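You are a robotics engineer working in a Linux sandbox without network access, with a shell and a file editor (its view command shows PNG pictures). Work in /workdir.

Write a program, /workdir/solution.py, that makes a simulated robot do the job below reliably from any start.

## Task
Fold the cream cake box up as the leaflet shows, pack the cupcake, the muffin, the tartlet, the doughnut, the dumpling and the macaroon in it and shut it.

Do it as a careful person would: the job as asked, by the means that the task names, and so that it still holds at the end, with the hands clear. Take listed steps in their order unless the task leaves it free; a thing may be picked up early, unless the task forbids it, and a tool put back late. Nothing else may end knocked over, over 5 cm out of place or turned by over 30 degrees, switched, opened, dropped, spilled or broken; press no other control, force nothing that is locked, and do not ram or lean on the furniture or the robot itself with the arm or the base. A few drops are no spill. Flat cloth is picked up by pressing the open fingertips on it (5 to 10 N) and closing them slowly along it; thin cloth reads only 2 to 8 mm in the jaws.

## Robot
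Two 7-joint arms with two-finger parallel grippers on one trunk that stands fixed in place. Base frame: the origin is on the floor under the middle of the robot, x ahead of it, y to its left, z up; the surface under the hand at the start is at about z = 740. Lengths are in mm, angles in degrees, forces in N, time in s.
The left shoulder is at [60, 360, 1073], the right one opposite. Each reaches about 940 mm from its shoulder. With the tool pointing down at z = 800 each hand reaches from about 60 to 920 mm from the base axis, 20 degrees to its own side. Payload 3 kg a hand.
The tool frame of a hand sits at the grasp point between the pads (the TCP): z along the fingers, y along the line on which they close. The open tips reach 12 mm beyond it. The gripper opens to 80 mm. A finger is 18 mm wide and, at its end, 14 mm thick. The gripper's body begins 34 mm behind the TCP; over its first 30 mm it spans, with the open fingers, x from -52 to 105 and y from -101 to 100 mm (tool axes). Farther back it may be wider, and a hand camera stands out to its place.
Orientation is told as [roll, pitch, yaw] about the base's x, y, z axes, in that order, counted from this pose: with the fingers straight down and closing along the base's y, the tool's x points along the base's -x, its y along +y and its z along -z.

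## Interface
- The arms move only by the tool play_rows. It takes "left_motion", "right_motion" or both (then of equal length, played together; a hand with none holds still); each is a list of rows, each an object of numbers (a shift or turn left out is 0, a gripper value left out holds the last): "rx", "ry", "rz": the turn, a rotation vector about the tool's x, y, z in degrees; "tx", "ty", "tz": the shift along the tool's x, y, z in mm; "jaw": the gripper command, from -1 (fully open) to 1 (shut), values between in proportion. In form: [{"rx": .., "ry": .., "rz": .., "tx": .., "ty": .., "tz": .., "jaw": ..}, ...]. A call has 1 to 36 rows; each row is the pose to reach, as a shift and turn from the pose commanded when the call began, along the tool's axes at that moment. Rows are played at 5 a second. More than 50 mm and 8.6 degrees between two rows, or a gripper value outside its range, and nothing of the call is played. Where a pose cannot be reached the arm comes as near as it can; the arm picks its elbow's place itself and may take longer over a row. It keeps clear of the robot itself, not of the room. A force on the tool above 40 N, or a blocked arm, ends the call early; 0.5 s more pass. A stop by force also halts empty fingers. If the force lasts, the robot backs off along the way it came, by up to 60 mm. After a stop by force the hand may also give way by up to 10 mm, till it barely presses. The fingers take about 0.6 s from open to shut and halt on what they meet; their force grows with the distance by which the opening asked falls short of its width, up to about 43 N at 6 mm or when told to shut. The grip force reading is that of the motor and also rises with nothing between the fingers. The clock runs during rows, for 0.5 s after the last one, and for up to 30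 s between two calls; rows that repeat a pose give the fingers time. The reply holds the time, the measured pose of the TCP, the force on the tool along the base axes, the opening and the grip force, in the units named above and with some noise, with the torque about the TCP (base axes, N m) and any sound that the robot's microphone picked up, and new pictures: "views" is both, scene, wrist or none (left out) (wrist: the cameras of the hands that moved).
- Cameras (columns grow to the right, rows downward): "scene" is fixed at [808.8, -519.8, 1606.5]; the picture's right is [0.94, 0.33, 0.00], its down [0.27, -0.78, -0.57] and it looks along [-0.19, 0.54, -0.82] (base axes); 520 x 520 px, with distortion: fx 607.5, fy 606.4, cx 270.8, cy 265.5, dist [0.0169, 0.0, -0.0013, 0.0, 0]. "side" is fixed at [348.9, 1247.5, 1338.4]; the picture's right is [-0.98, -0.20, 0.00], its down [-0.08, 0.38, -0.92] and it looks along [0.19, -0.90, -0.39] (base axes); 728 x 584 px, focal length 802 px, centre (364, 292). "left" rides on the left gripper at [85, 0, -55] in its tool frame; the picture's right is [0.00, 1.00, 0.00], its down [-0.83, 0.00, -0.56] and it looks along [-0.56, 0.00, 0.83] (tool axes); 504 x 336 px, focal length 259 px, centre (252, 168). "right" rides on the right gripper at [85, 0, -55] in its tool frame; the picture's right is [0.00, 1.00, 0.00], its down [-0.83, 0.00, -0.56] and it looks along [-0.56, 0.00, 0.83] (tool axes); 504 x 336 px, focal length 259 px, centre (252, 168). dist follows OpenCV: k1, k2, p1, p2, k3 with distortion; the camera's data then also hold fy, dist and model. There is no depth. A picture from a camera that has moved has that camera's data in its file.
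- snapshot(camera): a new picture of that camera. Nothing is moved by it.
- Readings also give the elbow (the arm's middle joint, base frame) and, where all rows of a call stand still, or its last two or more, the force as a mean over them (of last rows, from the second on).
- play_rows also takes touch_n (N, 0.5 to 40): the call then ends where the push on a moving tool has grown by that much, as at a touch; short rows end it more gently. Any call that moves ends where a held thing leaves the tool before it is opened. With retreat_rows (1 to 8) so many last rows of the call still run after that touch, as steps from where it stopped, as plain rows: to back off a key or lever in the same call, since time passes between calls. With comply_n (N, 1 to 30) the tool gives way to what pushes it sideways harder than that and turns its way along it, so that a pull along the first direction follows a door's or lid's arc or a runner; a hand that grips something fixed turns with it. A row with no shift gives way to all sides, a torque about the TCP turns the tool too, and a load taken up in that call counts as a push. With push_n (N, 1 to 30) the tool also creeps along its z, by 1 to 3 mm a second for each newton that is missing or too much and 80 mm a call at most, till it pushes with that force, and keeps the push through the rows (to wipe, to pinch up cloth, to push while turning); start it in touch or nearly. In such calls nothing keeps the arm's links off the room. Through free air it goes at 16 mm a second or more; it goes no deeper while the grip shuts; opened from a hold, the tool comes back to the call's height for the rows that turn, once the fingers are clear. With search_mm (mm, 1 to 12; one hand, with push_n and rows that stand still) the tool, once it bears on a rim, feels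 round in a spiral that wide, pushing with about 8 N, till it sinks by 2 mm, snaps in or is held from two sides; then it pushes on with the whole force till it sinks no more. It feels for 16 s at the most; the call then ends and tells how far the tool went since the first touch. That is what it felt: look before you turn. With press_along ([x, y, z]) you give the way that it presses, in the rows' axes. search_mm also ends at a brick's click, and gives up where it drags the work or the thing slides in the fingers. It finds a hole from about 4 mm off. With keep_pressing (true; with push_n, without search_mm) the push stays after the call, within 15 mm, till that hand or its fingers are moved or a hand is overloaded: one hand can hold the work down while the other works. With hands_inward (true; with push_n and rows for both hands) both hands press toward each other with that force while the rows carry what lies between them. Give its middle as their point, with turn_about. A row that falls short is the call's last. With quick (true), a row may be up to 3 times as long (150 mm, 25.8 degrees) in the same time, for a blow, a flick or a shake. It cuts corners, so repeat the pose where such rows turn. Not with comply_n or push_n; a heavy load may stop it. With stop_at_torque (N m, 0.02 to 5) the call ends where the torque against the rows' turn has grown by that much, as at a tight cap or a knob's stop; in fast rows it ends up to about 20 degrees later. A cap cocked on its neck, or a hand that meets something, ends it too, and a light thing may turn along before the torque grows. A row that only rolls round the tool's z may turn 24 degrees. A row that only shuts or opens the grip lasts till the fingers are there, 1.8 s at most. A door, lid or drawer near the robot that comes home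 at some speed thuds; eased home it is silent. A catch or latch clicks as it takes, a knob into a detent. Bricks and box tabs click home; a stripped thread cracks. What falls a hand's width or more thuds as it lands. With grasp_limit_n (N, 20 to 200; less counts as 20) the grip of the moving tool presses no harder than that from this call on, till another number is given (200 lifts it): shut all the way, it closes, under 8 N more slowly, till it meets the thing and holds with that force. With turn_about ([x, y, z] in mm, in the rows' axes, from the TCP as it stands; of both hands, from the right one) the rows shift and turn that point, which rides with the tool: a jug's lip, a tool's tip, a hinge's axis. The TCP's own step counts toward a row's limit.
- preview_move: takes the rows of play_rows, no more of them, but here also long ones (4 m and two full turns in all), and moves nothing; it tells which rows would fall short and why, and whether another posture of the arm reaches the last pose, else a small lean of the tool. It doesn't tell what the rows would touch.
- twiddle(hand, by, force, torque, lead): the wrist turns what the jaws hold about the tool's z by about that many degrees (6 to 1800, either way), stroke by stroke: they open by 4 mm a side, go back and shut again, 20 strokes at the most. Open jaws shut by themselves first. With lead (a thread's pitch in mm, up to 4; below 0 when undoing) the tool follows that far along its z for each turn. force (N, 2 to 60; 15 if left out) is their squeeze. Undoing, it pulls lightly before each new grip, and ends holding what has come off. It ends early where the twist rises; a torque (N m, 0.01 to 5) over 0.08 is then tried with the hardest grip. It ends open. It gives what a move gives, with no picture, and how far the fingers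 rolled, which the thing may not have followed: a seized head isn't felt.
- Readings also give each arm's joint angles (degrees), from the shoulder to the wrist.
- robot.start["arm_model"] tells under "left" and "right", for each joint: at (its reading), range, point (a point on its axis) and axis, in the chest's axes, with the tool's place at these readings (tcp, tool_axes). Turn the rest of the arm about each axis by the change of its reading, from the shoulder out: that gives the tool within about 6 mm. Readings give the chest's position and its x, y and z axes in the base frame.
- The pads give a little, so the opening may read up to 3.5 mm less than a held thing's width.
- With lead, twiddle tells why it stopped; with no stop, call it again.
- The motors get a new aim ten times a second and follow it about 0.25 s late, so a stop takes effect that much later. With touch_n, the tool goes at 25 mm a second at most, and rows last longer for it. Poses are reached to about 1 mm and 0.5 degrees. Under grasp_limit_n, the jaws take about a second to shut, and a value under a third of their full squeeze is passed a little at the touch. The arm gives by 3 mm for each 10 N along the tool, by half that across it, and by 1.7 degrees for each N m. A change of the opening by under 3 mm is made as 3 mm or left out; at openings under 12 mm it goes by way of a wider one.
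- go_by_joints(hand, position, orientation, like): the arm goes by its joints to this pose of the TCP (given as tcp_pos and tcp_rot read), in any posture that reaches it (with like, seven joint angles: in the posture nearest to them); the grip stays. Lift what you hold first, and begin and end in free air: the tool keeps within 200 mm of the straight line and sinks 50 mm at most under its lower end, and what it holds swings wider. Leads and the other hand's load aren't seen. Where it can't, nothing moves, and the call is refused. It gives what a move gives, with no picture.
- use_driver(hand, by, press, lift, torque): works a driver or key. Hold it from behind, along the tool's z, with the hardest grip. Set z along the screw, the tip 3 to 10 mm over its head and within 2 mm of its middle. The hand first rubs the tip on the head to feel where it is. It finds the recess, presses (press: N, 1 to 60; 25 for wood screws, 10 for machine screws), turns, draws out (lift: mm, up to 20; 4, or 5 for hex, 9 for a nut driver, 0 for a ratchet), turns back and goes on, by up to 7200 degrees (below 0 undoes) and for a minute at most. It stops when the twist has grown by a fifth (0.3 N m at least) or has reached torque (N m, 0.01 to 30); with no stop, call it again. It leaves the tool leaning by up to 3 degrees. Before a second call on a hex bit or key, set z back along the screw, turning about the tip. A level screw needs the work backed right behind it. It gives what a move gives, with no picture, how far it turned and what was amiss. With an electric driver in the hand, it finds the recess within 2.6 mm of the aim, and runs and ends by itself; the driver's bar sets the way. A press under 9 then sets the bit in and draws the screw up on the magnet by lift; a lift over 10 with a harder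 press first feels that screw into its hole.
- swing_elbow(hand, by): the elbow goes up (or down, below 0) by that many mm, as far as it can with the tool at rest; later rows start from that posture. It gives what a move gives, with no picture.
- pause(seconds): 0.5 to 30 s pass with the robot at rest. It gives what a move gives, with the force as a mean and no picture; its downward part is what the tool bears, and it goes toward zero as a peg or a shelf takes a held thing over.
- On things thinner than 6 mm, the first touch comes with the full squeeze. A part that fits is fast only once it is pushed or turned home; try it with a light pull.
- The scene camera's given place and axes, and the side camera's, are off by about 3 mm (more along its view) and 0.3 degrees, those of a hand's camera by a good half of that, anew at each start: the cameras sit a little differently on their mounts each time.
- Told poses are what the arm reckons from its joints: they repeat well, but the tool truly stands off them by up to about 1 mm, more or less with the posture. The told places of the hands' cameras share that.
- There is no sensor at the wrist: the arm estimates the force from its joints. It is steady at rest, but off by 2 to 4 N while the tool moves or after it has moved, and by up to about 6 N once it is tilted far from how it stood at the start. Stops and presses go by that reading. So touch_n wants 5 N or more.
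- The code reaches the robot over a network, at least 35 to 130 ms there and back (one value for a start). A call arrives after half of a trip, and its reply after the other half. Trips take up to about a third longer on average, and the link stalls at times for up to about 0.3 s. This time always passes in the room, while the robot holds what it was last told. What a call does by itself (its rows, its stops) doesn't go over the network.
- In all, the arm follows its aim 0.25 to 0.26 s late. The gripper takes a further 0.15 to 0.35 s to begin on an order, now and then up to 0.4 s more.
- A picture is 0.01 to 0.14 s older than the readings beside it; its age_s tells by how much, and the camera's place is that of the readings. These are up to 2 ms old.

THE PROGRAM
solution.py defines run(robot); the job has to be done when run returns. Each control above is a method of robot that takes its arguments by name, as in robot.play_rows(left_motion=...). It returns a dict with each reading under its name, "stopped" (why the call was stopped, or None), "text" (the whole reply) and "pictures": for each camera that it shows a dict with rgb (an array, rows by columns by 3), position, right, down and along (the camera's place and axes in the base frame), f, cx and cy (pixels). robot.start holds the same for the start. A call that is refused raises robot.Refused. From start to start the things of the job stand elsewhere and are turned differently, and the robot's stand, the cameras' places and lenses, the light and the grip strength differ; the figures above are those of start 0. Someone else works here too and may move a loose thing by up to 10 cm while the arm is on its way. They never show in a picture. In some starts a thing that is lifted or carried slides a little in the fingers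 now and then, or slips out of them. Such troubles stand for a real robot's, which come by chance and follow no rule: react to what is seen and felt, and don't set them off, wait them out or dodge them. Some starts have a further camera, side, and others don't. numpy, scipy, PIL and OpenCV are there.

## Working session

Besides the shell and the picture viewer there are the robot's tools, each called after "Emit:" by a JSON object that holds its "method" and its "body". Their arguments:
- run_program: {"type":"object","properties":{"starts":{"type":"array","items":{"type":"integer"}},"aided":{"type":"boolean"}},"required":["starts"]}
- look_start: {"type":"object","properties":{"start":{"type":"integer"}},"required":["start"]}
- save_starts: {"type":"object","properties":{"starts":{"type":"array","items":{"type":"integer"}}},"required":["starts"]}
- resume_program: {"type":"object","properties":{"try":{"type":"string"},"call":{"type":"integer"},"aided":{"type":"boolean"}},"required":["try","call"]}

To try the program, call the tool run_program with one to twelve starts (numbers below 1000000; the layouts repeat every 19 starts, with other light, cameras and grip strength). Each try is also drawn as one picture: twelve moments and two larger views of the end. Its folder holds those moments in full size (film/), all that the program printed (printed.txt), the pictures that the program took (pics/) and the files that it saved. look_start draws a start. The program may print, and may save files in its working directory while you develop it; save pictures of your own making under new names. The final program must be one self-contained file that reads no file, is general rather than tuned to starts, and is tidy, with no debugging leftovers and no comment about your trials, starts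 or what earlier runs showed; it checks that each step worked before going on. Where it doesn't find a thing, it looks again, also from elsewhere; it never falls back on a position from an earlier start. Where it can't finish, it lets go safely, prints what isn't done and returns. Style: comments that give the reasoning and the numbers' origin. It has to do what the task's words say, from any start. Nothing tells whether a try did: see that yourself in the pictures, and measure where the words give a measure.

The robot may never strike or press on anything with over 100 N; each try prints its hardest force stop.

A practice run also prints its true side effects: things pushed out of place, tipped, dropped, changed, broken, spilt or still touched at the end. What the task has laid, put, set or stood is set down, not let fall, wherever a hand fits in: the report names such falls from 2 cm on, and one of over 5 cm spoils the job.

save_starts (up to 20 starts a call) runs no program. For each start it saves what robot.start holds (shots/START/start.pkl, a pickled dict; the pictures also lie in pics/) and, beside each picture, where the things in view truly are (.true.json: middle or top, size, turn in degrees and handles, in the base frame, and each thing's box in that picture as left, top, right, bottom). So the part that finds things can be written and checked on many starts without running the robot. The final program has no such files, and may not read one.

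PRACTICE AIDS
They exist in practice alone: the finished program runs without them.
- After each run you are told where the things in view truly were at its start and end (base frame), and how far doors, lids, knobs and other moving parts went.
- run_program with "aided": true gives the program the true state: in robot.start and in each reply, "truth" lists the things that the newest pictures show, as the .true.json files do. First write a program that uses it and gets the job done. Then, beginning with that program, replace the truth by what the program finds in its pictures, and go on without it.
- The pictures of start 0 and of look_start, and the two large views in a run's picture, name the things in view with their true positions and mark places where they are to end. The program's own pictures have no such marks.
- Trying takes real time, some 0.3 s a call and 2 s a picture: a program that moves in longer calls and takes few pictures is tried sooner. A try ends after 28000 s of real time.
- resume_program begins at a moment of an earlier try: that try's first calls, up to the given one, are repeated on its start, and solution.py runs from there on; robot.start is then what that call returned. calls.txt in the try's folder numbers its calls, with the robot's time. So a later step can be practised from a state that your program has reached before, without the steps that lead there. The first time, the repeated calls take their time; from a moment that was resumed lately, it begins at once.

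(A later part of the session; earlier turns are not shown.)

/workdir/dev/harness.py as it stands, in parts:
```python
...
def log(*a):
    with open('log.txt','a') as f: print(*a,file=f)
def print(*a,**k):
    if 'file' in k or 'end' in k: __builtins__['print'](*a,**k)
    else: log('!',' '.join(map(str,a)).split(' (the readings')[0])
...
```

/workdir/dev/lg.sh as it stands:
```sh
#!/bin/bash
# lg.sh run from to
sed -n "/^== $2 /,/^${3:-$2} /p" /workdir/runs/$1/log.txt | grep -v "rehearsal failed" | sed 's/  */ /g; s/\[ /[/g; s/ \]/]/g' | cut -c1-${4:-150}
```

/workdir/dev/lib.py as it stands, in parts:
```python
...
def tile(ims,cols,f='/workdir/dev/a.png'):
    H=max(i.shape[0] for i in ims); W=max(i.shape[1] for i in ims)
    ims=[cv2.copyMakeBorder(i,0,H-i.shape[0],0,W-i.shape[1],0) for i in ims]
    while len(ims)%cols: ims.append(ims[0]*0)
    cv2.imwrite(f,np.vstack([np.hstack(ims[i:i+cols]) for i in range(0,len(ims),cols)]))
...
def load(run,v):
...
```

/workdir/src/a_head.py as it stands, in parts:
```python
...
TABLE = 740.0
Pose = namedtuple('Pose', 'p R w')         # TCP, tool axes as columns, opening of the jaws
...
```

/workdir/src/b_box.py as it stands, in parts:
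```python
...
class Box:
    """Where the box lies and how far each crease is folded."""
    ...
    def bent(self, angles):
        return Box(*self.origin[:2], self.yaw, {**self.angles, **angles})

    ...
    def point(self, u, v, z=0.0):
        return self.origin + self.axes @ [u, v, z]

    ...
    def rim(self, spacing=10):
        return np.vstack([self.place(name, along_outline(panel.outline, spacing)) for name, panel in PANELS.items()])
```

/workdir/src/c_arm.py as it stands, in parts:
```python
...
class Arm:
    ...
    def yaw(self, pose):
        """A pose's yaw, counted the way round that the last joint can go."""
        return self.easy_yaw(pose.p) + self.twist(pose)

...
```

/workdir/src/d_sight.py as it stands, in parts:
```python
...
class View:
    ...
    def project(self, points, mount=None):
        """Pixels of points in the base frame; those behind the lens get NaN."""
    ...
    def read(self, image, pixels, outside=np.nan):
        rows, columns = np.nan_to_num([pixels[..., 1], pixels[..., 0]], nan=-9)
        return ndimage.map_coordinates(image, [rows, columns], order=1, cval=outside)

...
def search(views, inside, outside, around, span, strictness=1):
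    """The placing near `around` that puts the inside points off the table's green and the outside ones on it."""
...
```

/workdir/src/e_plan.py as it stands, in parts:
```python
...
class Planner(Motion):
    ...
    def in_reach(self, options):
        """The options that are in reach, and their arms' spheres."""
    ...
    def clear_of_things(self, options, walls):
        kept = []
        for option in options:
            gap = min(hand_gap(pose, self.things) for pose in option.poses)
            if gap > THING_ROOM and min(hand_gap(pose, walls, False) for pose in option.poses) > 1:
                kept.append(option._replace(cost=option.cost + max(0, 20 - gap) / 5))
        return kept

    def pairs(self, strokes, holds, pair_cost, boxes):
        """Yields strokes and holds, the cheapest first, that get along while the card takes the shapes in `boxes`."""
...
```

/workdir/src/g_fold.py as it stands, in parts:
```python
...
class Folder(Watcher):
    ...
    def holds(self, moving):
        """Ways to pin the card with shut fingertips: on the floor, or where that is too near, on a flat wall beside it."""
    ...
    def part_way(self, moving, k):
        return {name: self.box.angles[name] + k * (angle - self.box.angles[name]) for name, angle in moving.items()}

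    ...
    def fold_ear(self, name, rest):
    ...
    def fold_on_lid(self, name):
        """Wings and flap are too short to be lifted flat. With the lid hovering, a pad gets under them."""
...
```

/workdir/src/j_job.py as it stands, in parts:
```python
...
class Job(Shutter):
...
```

```bash
cd /workdir && cat > dev/stops.py <<'E'
import sys,glob,re
from collections import Counter
tot=Counter()
for r in sys.argv[1:]:
  for d in sorted(glob.glob(f'/workdir/runs/{r}_*')):
    tag=pair=last=''
    for l in open(d+'/log.txt'):
        l=re.sub(r' +',' ',l.strip()).replace("'",'')
        if l.startswith('=='): tag=l[3:]; pair=''; n=0
        elif l.startswith('PAIR'):
            pair=l[5:l.rfind(')')+1]; n=0; tot[(re.sub(r'^\d+ ','',tag).split()[0],re.search(r'hold \(\w+, -?\d+, (-?\d+)',l)[1])]+=1
        elif l.startswith(('l ','r ')): n+=1
        elif l.startswith('! Setback: stopped'): print(d[14:],tag,'|',pair,'| call',n,'|',l[22:].replace('the force on the tool passed its limit at ',''))
print(sorted(tot.items()))
E
python3 dev/stops.py 094 095 096 097 098 099 103 104 105 112; dev/lg.sh 112_start16 12 12 135; dev/lg.sh 112_start9 2 2 135
```

```text
103_start0 14 fold_front | (right, 180, 0) [ -1. -200. 74.] hold (left, -90, -17) (0, 105) | call 3 | row 8 (right hand): the force on the tool changed by as much as was asked; the commanded pose now lies on the rows line, as far along as the tool got
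103_start1 6 fold_side LS | (left, 0, 0) [-157. 19. 74.] hold (right, 180, -17) (80, 0) | call 1 | row 26 (right hand): 40 N
103_start2 17 fold_front | (right, 180, 0) [ 2. -156. 94.] hold (left, 90, 35) (-70, 105) | call 2 | row 7 (right hand): 43 N
103_start3 17 fold_front | (right, 180, 0) [ -1. -197. 74.] hold (left, -60, 0) (-70, 105) | call 2 | row 10 (right hand): the force on the tool changed by as much as was asked; the commanded pose now lies on the rows line, as far along as the tool got
105_start6 4 fold_side RS | (right, 90, 0) [110. -30. 74.] hold (left, -120, 35) (-120, -30) | call 7 | row 2 (left hand): 105 N
112_start12 16 fold_front | (right, 0, 0) [ -0. -198. 74.] hold (left, -120, -17) (0, 105) | call 10 | row 3 (left hand): 97 N
112_start14 14 fold_front | (right, 180, 0) [ -0. -199. 74.] hold (left, -90, -17) (0, 105) | call 15 | row 3 (left hand): 47 N
112_start16 12 fold_front | (right, 180, 0) [ -0. -135. 74.] hold (left, -60, -17) (0, 60) | call 6 | row 9 (left hand): 40 N
112_start9 2 slide |  | call 1 | row 10 (left hand): 40 N
112_start9 14 fold_front | (right, 180, 0) [ -0. -135. 74.] hold (left, -60, 0) (-45, 60) | call 4 | row 9 (left hand): 45 N
112_start9 17 fold_front | (right, 180, 0) [ -0. -135. 74.] hold (left, -60, 0) (-45, 60) | call 6 | row 10 (left hand): 40 N
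[(('fold_ear', '-17'), 20), (('fold_ear', '0'), 56), (('fold_front', '-17'), 58), (('fold_front', '0'), 9), (('fold_front', '20'), 3), (('fold_front', '35'), 4), (('fold_on_lid', '-17'), 13), (('fold_on_lid', '0'), 44), (('fold_on_lid', '20'), 6), (('fold_on_lid', '44'), 20), (('fold_side', '-17'), 60), (('fold_side', '0'), 1), (('fold_side', '20'), 1), (('fold_side', '35'), 39), (('raise_lid', '-20'), 4), (('raise_lid', '-40'), 25), (('raise_lid', '0'), 6)]
== 12 fold_front 
 l 533.1 [2.9 55.8 27.9] e [0.5 0. -0.9] F [-0.8 0.3 0.6] w 0.0 15.7 | oF [-0.5 0.9 0.]
 l 539.5 [2.3 55.8 17.] e [2.2 0.3 6.9] F [-1.8 -0.1 17.7] w 0.0 15.7 | oF [-0. -0.2 2.1]
 l 540.5 [2.2 55.9 17.] e [3.2 0.5 10.5] F [-0.2 -1.6 23.9] w 0.0 15.6 | oF [-0.2 -0.2 1.8]
 confirm v25 [0. 0.] 0.0 
 PAIR ('right', 180, 0) [-0. -135. 74.] hold ('left', -60, -17) (0, 60) 2.7 s cpu
 r 543.9 [-0.5 -136.2 14.7] e [-0.5 -0.9 1.7] F [-1.5 -2.3 5.4] w 76.2 0.8 | oF [0.3 -1.6 23.6]
 r 545.4 [-0. -128.6 14.9] e [-0. -1.4 1.] F [0.5 -4.6 2.4] w 76.6 0.8 | oF [-0.1 -1.6 23.5]
 r 546.9 [-0.2 -126.6 14.4] e [1.2 -5.3 -1.4] F [1.1 -13.4 1.6] w 78.9 5.6 | oF [-0.4 15.2 26.9]
 l 546.9 [2.2 55.7 16.9] e [3.3 8.7 12.1] F [-0.4 15.2 26.9] w 0.0 15.2 | oF [1.1 -13.4 1.6]
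 r 548.1 [-0.1 -126. 14.] e [1.8 -6.7 -2.4] F [1.7 -17. 2.4] w 79.9 7.3 | oF [-0.6 15.2 26.8]
 l 548.1 [2.3 55.6 16.9] e [3.4 8.6 12.1] F [-0.6 15.2 26.8] w 0.0 15.8 | oF [1.7 -17. 2.4]
 TXT ['stopped in row 9 (left hand): the force on the tool passed its limit at 40 N (the readings are from after the stop); the command
 RECKON left [5.6 6.2 12.8] 1.0
 RECKON right [-2.2 -7.1 -9.4] 0.2
! Setback: stopped in row 9 (left hand): the force on the tool passed its limit at 40 N
 l 551.6 [2.4 54.6 24.2] e [-0.2 0. -1.4] F [0.4 0.2 -0.3] w 0.0 0.1 | oF [-0.6 0.3 0.6]
12 fold_front t561 v26: FW=4 WT=-5 real 766
== 2 slide 
 confirm v5 [0. 0.] 0.0 
 TXT ['stopped in row 10 (left hand): the force on the tool passed its limit at 40 N (the readings are from after the stop); the comman
 RECKON left [-0. -10.9 5.6] 0.9
 l 95.8 [13.5 19. 15.4] e [6.4 -15.2 -14.4] F [0.2 -0.6 -0.9] w 69.9 0.0 | oF [-0.2 -0.7 -2.]
! Setback: stopped in row 10 (left hand): the force on the tool passed its limit at 40 N
 RECKON right [-2.3 -0.3 -1.7] 0.2
2 slide t107 v6: moved [0. 6. -7.] real 167
```

```bash
cd /workdir && cat > /tmp/v.py <<'E'
exec(open('/workdir/dev/lib.py').read())
ims=[]
for run,v in (('112_start12',33),('112_start15',30),('112_start9',42)):
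    s,V,T=load(run,v)
    print(run,{k:round(t['now']) for k,t in T.items() if 'now' in t and t['now']>1})
    for w in V[1:]:
        c=w.project(s.box.point(0,-80,30)); im=np.asarray(w.picture['rgb'])[...,::-1]
        x,y=int(np.clip(c[0],110,394)),int(np.clip(c[1],50,286)); ims.append(cv2.resize(im[y-50:y+50,x-110:x+110],None,fx=3,fy=3,interpolation=cv2.INTER_CUBIC))
tile(ims,2)
E
python3 /tmp/v.py; dev/lg.sh 112_start12 17 17 105 | sed -n '5,18p'; dev/lg.sh 112_start15 14 14 105 | sed -n '4,14p'
```

```text
112_start12 {'inner wall': 23, 'wall top': 56, 'front wall': 50, 'left front ear': 87, 'right front ear': 84}
112_start15 {'inner wall': 1, 'wall top': 54, 'front wall': 51, 'left back ear': 81, 'right front ear': 86}
112_start9 {'inner wall': 1, 'wall top': 57, 'front wall': 45, 'right front ear': 84}
 confirm v34 [0. 0.] 0.0 ANG ERR {'LFE': (75, 87.0)}
 PAIR ('right', 0, 0) [-0. -101. 74.] hold ('left', -120, -17) (0, 105) 3.1 s cpu
 r 766.3 [-1.3 -101.7 48.3] e [-1.3 -1.1 6.3] F [-1.2 -5.8 15.5] w 36.6 2.1 | oF [-1.6 -2.6 26.6]
 r 768.7 [0.4 -65.5 63.3] e [0.4 -1. 8.8] F [0.8 -5.6 16.5] w 35.9 0.0 | oF [-2. -0.8 25.]
 r 769.9 [-0.1 -65.7 58.6] e [-0.1 0.6 2.6] F [4.1 0.2 7.2] w 28.1 0.9 | oF [-2.1 -1.4 25.9]
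 r 770.9 [-0.1 -65.7 58.3] e [-0.1 0.6 5.3] F [2.2 0.6 10.9] w 28.1 0.4 | oF [-2.3 -0.5 25.3]
 r 771.9 [-0.1 -65.6 58.1] e [-0.1 0.7 8.1] F [0.5 -1.7 16.8] w 27.9 0.0 | oF [-2. -0.4 24.8]
 r 772.9 [-0.2 -64.7 58.] e [-0.2 0.8 11.] F [-0.2 -3.4 22.8] w 28.3 2.0 | oF [-1.7 -0.5 24.8]
 r 773.9 [-0.2 -62.8 58.2] e [-0.2 2. 14.2] F [-1.7 -4.5 28.3] w 28.3 2.1 | oF [-1.7 -0.3 24.4]
 r 779.0 [-0.8 -66. 59.5] e [-0.8 0.3 3.5] F [1.7 -1.4 5.9] w 27.9 0.4 | oF [-2.5 -0.3 25.5]
 r 780.0 [-0.7 -65.6 59.1] e [-0.7 0.7 6.1] F [-0.7 -2.5 11.2] w 28.1 0.6 | oF [-2.1 -0.4 25.]
 r 781.0 [-0.7 -65.3 58.5] e [-0.7 1. 8.5] F [-2.1 -3.9 16.6] w 28.3 1.2 | oF [-1.9 -0.2 24.7]
 r 782.0 [-1. -64.4 58.1] e [-1. 1.2 11.1] F [-3.5 -5.4 19.3] w 28.5 2.4 | oF [-1.7 -0.2 24.6]
 r 783.0 [-0.7 -63.3 57.7] e [-0.7 1.5 13.7] F [-3.4 -6.3 24.5] w 28.6 2.7 | oF [-1.5 -0.1 24.5]
 l 631.1 [-0.3 99.7 16.6] e [3.5 -0.8 11.] F [5. -0.4 26.1] w 0.0 32.4 | oF [-1.4 -2.1 1.2]
 confirm v29 [0. 0.] 0.0 ANG ERR {'WT': (4, 16.0), 'FW': (14, 9.9)}
 PAIR ('right', 180, 0) [0. -199. 74.] hold ('left', -90, -17) (0, 105) 2.6 s cpu
 r 633.2 [-0.5 -198.9 32.9] e [-0.5 -0.1 -0.3] F [1. -0.9 1.1] w 28.0 0.0 | oF [5.3 -0.4 25.9]
 r 637.2 [-0.1 -66.3 60.6] e [-0.1 0.4 1.6] F [-1.8 -0.2 5.] w 28.0 0.5 | oF [5.2 -0.6 26.]
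 r 638.2 [-0.2 -65.6 58.6] e [-0.2 0.7 2.6] F [-1.9 -1.6 6.2] w 28.0 0.0 | oF [5.5 -0.5 25.9]
 r 639.2 [-0.1 -65.6 56.5] e [-0.1 0.7 3.5] F [-0.6 -1.5 9.1] w 28.0 0.3 | oF [5.4 -0.4 25.7]
 r 640.3 [-0.1 -65.2 56.3] e [-0.1 1.1 6.3] F [-1.5 -1.9 14.6] w 28.0 0.2 | oF [5.8 -0.4 25.4]
 r 641.3 [-0.1 -63.2 56.1] e [-0.1 2.4 9.1] F [-3.5 -1.8 20.] w 28.0 0.2 | oF [6.2 -0.4 25.]
 r 642.3 [-0.2 -62.1 56.1] e [-0.2 2.7 12.1] F [-4.8 -4.7 26.6] w 28.2 1.2 | oF [6.5 -0.4 24.8]
 r 647.4 [-0.2 -66.9 57.3] e [-0.2 -0.6 1.3] F [-0.5 -1.1 5.4] w 28.0 0.1 | oF [5.2 -0.4 25.9]
```

View /workdir/dev/a.png

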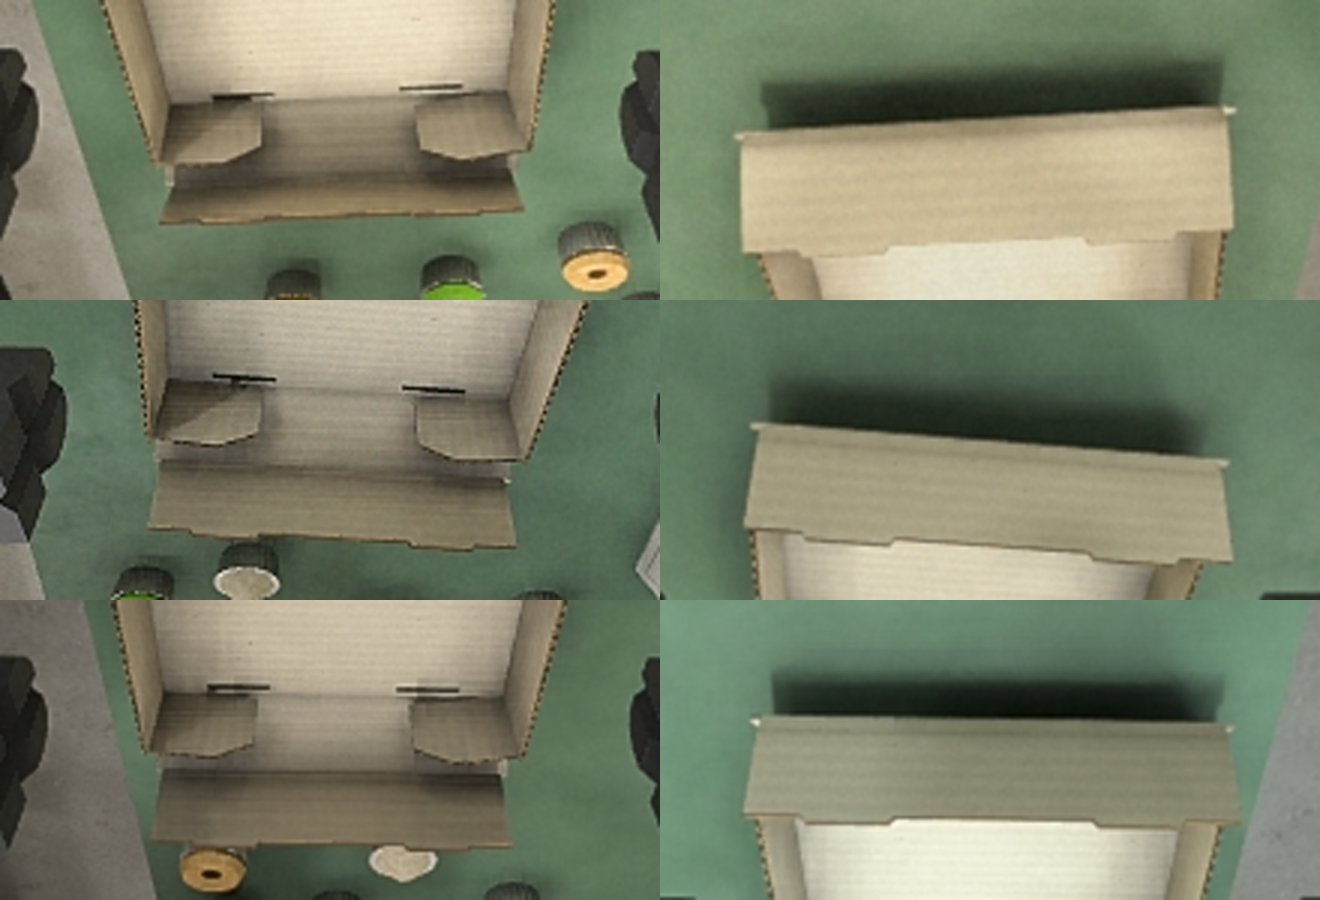

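```bash
cd /workdir && grep '^!' runs/104_start0/log.txt | cut -c1-110 | tail -22; awk '$2>640 && $2<643' runs/112_start15/calls.txt | cut -c1-80; cat > solution.py <<'E'
import pickle
def run(robot):
    T={}
    for c in ('left','right','scene'):
        r=robot.snapshot(camera=c); t=r.get('truth') or []; t=t if isinstance(t,list) else t['things']
        T.update({x['name'].replace('cream cake box ',''):x.get('now') or x['centre'] for x in t if 'box' in x['name']})
    print(T)
E
```

```text
!  [-192.   33.] F [-1. -2.  1.] w 27.8 WT=15 LBE=81 RBE=80 FW=10 RFE=74
!  [-178.   56.] F [-0. -5.  2.] w 27.5 IW=6 WT=25 FW=19
!  [-149.   72.] F [-1. -6.  4.] w 27.5 IW=13 WT=50 FW=25
!  [-126.   78.] F [ 1. -5.  1.] w 27.5 IW=12 WT=65 FW=37
!  [-100.   83.] F [ 3. -3.  2.] w 27.5 IW=9 WT=61 FW=62 RFE=81
!  [-77.  77.] F [-1. -3.  5.] w 27.8 WT=62 FW=81 RFE=95
!  [-66.  62.] F [-0.  1.  8.] w 27.8 WT=74 IW=13 FW=89 RFE=104 LFE=101
! 44 [-64.  59.] F [ 0. -1.  8.] w 27.8 WT=77 IW=12 FW=91 RFE=106 LFE=104
! 41 [-64.  57.] F [ 0.  1. 10.] w 27.8 WT=82 RFE=105 LFE=102
! 38 [-64.  56.] F [-1. -1. 14.] w 27.8 WT=84
! 35 [-65.  50.] F [-0. -1.  8.] w 27.8 WT=98 IW=11 RFE=92 LFE=92
! 31 [-64.  48.] F [-1. -3. 12.] w 27.8 WT=99 IW=15 RFE=91 LFE=91
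! 27 [-64.  44.] F [-0. -3. 13.] w 28.2 IW=23 RFE=90 LFE=90
389 640.3 s play_rows
390 641.3 s play_rows
391 642.3 s play_rows
```

```bash
cd /workdir && for x in "11 8" "13 8" "10 10" "9 9" "10 3" "9 15" "12 11" "12 25" "12 26" "12 28"; do set -- $x; echo "## $x: $(sed -n "/^== $2 /,/^$2 /p" runs/112_start$1/log.txt | grep -c rehearsal)"; sed -n "/^== $2 /,/^$2 /p" runs/112_start$1/log.txt | grep rehearsal | head -2 | cut -c22-230; done
```

```text
## 11 8: 0
## 13 8: 0
## 10 10: 0
## 9 9: 0
## 10 3: 24
[('r', [76, 2, 17], 150, -17), ('l', [-89, 39, 71], -90, 0)] 8 rows left hand : row 7 (row 7:  the other arm; short by 18.0 mm and 7.0 degrees; another posture of the arm reaches the last pose)
[('r', [78, 4, 17], 120, -17), ('l', [-88, 40, 71], -90, 0)] 8 rows left hand : row 7, 8 (row 7:  the other arm; short by 21.0 mm and 8.0 degrees; another posture of the arm reaches the last pose)
## 9 15: 2
[('l', [-75, 30, 17], 0, -17), ('r', [-28, -116, 65], 180, 0)] 10 rows right hand : row 7, 9, 10 (row 7:  the other arm; short by 18.0 mm and 0.0 degrees; another posture of the arm reaches the last pose)
[('l', [-75, 30, 17], 0, -17), ('r', [-23, -129, 71], 180, 0)] 10 rows right hand : row 9, 10 (row 9:  the other arm; short by 28.0 mm and 0.0 degrees; another posture of the arm reaches the last pose)
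## 12 11: 0
## 12 25: 0
## 12 26: 0
## 12 28: 0
```

```bash
cd /workdir && cat > dev/why.py <<'E'
exec(open('/workdir/dev/lib.py').read())
from collections import Counter
def loadmark(run,m):
    st=pickle.load(open(f'/workdir/runs/{run}/marks.pkl','rb'))[m]
    class R:
        Refused=KeyError
        start=dict(st['reply'],arm_model=st['arm_model'])
        def preview_move(s,**k): return {'text':''}
    s=Job(R()); s.aim={h:Pose(*p) for h,p in st['aim'].items()}; s.box=Box(*st['box']); s.__dict__.update(st['keep']); return s
def why(s,f,show=2):
    def set_up(strokes,moving,pair_cost,holds=None):
        boxes=[s.box.bent(s.part_way(moving,k)) for k in (0,.5,.75,1)]; holds=holds or s.holds(moving); rim=boxes[0].rim()
        fixed=rim[(rim[:,2]>TABLE+7)&(np.linalg.norm(boxes[-1].rim()-rim,axis=1)<1)]
        c=lambda o:dict(Counter(x.hand[0] for x in o)); a=s.clear_of_things(strokes,fixed); P=list(islice(s.pairs(strokes,holds,pair_cost,boxes),30))
        d=lambda o:(o.hand[0],round(s.arms[o.hand].yaw(o.poses[0])-s.box.yaw),round(np.degrees(np.arcsin(o.poses[0].R[2,0]))))
        print(s.box.origin[:2].round(),round(s.box.yaw),'all',c(strokes),'reach',c(s.in_reach(strokes)[0]),'clear',c(a),'both',c(s.in_reach(a)[0]),'pairs',len(P),[(d(a),d(b),b.how) for a,b in P[:show]]); raise Setback
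    s.set_up=set_up
    try: f(s)
    except Setback: pass
E
cat > /tmp/v.py <<'E'
exec(open('/workdir/dev/why.py').read())
for r,m in ((11,7),(13,7),(10,9),(9,8)): why(loadmark(f'112_start{r}',m),lambda s:s.fold_ear('right front ear',84))
why(loadmark('112_start12',10),lambda s:s.fold_ear('left back ear',84))
for m in (24,25,26,29,33,34,35): why(loadmark('112_start12',m),lambda s:s.fold_on_lid('left lid wing'))
E
python3 /tmp/v.py
```

```text
[640. 216.] 0 all {'l': 16, 'r': 38} reach {'l': 4} clear {'l': 16, 'r': 35} both {'l': 4} pairs 0 []
[530. 282.] 3 all {'l': 16, 'r': 38} reach {'l': 13} clear {'l': 16, 'r': 38} both {'l': 13} pairs 0 []
[635.  94.] 0 all {'l': 16, 'r': 38} reach {} clear {'l': 16, 'r': 38} both {} pairs 0 []
[551. 305.] 2 all {'l': 16, 'r': 38} reach {'l': 13} clear {'l': 16, 'r': 38} both {'l': 13} pairs 0 []
[457. 220.] 4 all {'l': 38, 'r': 16} reach {'r': 12} clear {'l': 38, 'r': 16} both {'r': 12} pairs 0 []
[460. 174.] 4 all {'l': 2, 'r': 2} reach {} clear {'l': 2, 'r': 2} both {} pairs 0 []
[490. 172.] 4 all {'l': 2, 'r': 2} reach {} clear {'l': 2, 'r': 2} both {} pairs 0 []
[446. 209.] -2 all {'l': 2, 'r': 2} reach {} clear {'l': 2, 'r': 2} both {} pairs 0 []
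[493. 231.] 5 all {'l': 2, 'r': 2} reach {} clear {'l': 2, 'r': 2} both {} pairs 0 []
[482. 182.] 1 all {'l': 2, 'r': 2} reach {} clear {'l': 2, 'r': 2} both {} pairs 0 []
[468. 256.] 0 all {'l': 2, 'r': 2} reach {'l': 2} clear {'l': 2, 'r': 2} both {'l': 2} pairs 30 [(('l', -134, 0), ('r', 0, 0), (80, 0)), (('l', -134, 0), ('r', 180, 0), (80, 0))]
[468. 256.] 0 all {'l': 6, 'r': 6} reach {'l': 5} clear {'l': 6, 'r': 6} both {'l': 5} pairs 30 [(('l', -90, 0), ('r', 90, -17), (0, -30)), (('l', -90, 0), ('r', 90, -17), (0, -30))]
```

```bash
cd /workdir && dev/lg.sh 112_start15 29 30 125 | grep -v '^ [lr] '; dev/lg.sh 112_start16 25 27 125 | grep -v '^ [lr] '; dev/lg.sh 112_start10 12 13 125 | grep -v '^ r '; dev/lg.sh 112_start9 33 33 125;  grep -h 'out of reach, app' runs/112*/log.txt | cut -c1-190
```

```text
== 29 pack_one 
 GRIP dumpling right [3.4 0.3] 0 43.7 43.2 0.0
 confirm v76 [0. 0.] 0.0 FOOD ERR [('dumpling', 87)]
29 pack_one t1380 v78: food 2+4 real 1712
== 30 pack_one 
 TXT ['stopped in row 12 (right hand): the held thing left the tool; the commanded pose is now the measured one']
 GRIP dumpling right [2.7 -0.4] 0 42.4 42.0 0.3
 confirm v82 [0. 0.] 0.0 FOOD ERR [('dumpling', 54)]
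30 pack_one t1433 v83: food 1+5 real 1762
== 25 pack_one 
! Setback: the pastry has been moved
 RECKON left [0.4 -1.4 -1.5] 0.4
25 pack_one t1118 v54: real 1490
== 26 pack_one 
 GRIP dumpling left [3.1 0.] 0 43.7 37.6 8.0
 confirm v58 [0. 0.] 0.0 FOOD ERR [('dumpling', 138)]
26 pack_one t1173 v60: real 1533
== 27 pack_one 
 TXT ['stopped in row 12 (left hand): the held thing left the tool; the commanded pose is now the measured one']
 GRIP dumpling left [2.7 0.4] 0 42.4 42.2 1.2
 confirm v64 [0. 0.] 0.0 FOOD ERR [('dumpling', 248)]
 RECKON right [-2.3 0.7 -0.2] 0.3
27 pack_one t1222 v65: food 5+1 real 1578
== 12 fold_ear LBE
 confirm v25 [0. 0.] 0.0 
 PAIR ('left', -60, -4) [-144. 101. 74.] hold ('right', 90, 0) (70, -105) 2.6 s cpu
 l 544.7 [-144.5 101.2 22.] e [-0.7 0.5 -0.7] F [-1.4 0.6 1.2] w 0.0 20.6 | oF [2. 0.4 24.]
 l 550.7 [-63.1 57.2 30.8] e [-1. 1.2 -0.1] F [0.4 -0.3 -0.5] w 0.0 21.0 | oF [1.8 1.2 24.2]
 l 557.4 [-71.9 102.9 30.] e [-0.3 0.1 -0.8] F [-1.1 -1.1 0.2] w 0.0 21.1 | oF [1.2 -0.1 25.]
12 fold_ear LBE t567 v26: LBE=23 real 774
== 13 fold_ear LBE
 confirm v27 [0. 0.] 0.0 ANG ERR {'LBE': (23, 81.1)}
 PAIR ('left', -60, -12) [-117. 121. 74.] hold ('right', 90, 0) (-70, -105) 2.2 s cpu
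 l 585.0 [-117.8 121.3 23.6] e [-0.7 -0. -0.3] F [-0.8 1. 0.1] w 0.0 21.2 | oF [-0.4 -3.1 24.9]
 l 589.7 [-62.7 56.5 31.3] e [-0.6 0.5 0.4] F [-1. -0.3 0.2] w 0.0 21.0 | oF [-0.1 -3. 24.4]
 l 595.8 [-72. 103.8 30.7] e [-0.4 1.1 -0.1] F [-0.8 -0.4 0.4] w 0.0 20.8 | oF [-0.1 -0.7 23.4]
13 fold_ear LBE t606 v28: real 825
== 33 pack_one 
! Setback: another pastry has been moved
33 pack_one t1481 v69: ANG ERR {'lid': (5, 0.1)} real 1856
  TXT ['left hand out of reach, approached as far as the arm can: row 12 (row 12: joint 4, 6 at its end (1 is at the shoulder); short by 11.0 mm and 2.0 degrees)']
  TXT ['left hand out of reach, approached as far as the arm can: row 11 (row 11: the arm would meet the other arm; short by 5.0 mm and 0.0 degrees)']
  TXT ['left hand out of reach, approached as far as the arm can: row 9 (row 9: the arm would meet the other arm; short by 4.0 mm and 1.0 degrees)']
  TXT ['right hand out of reach, approached as far as the arm can: row 8 (row 8: the arm would meet the other arm; short by 12.0 mm and 0.0 degrees)']
```

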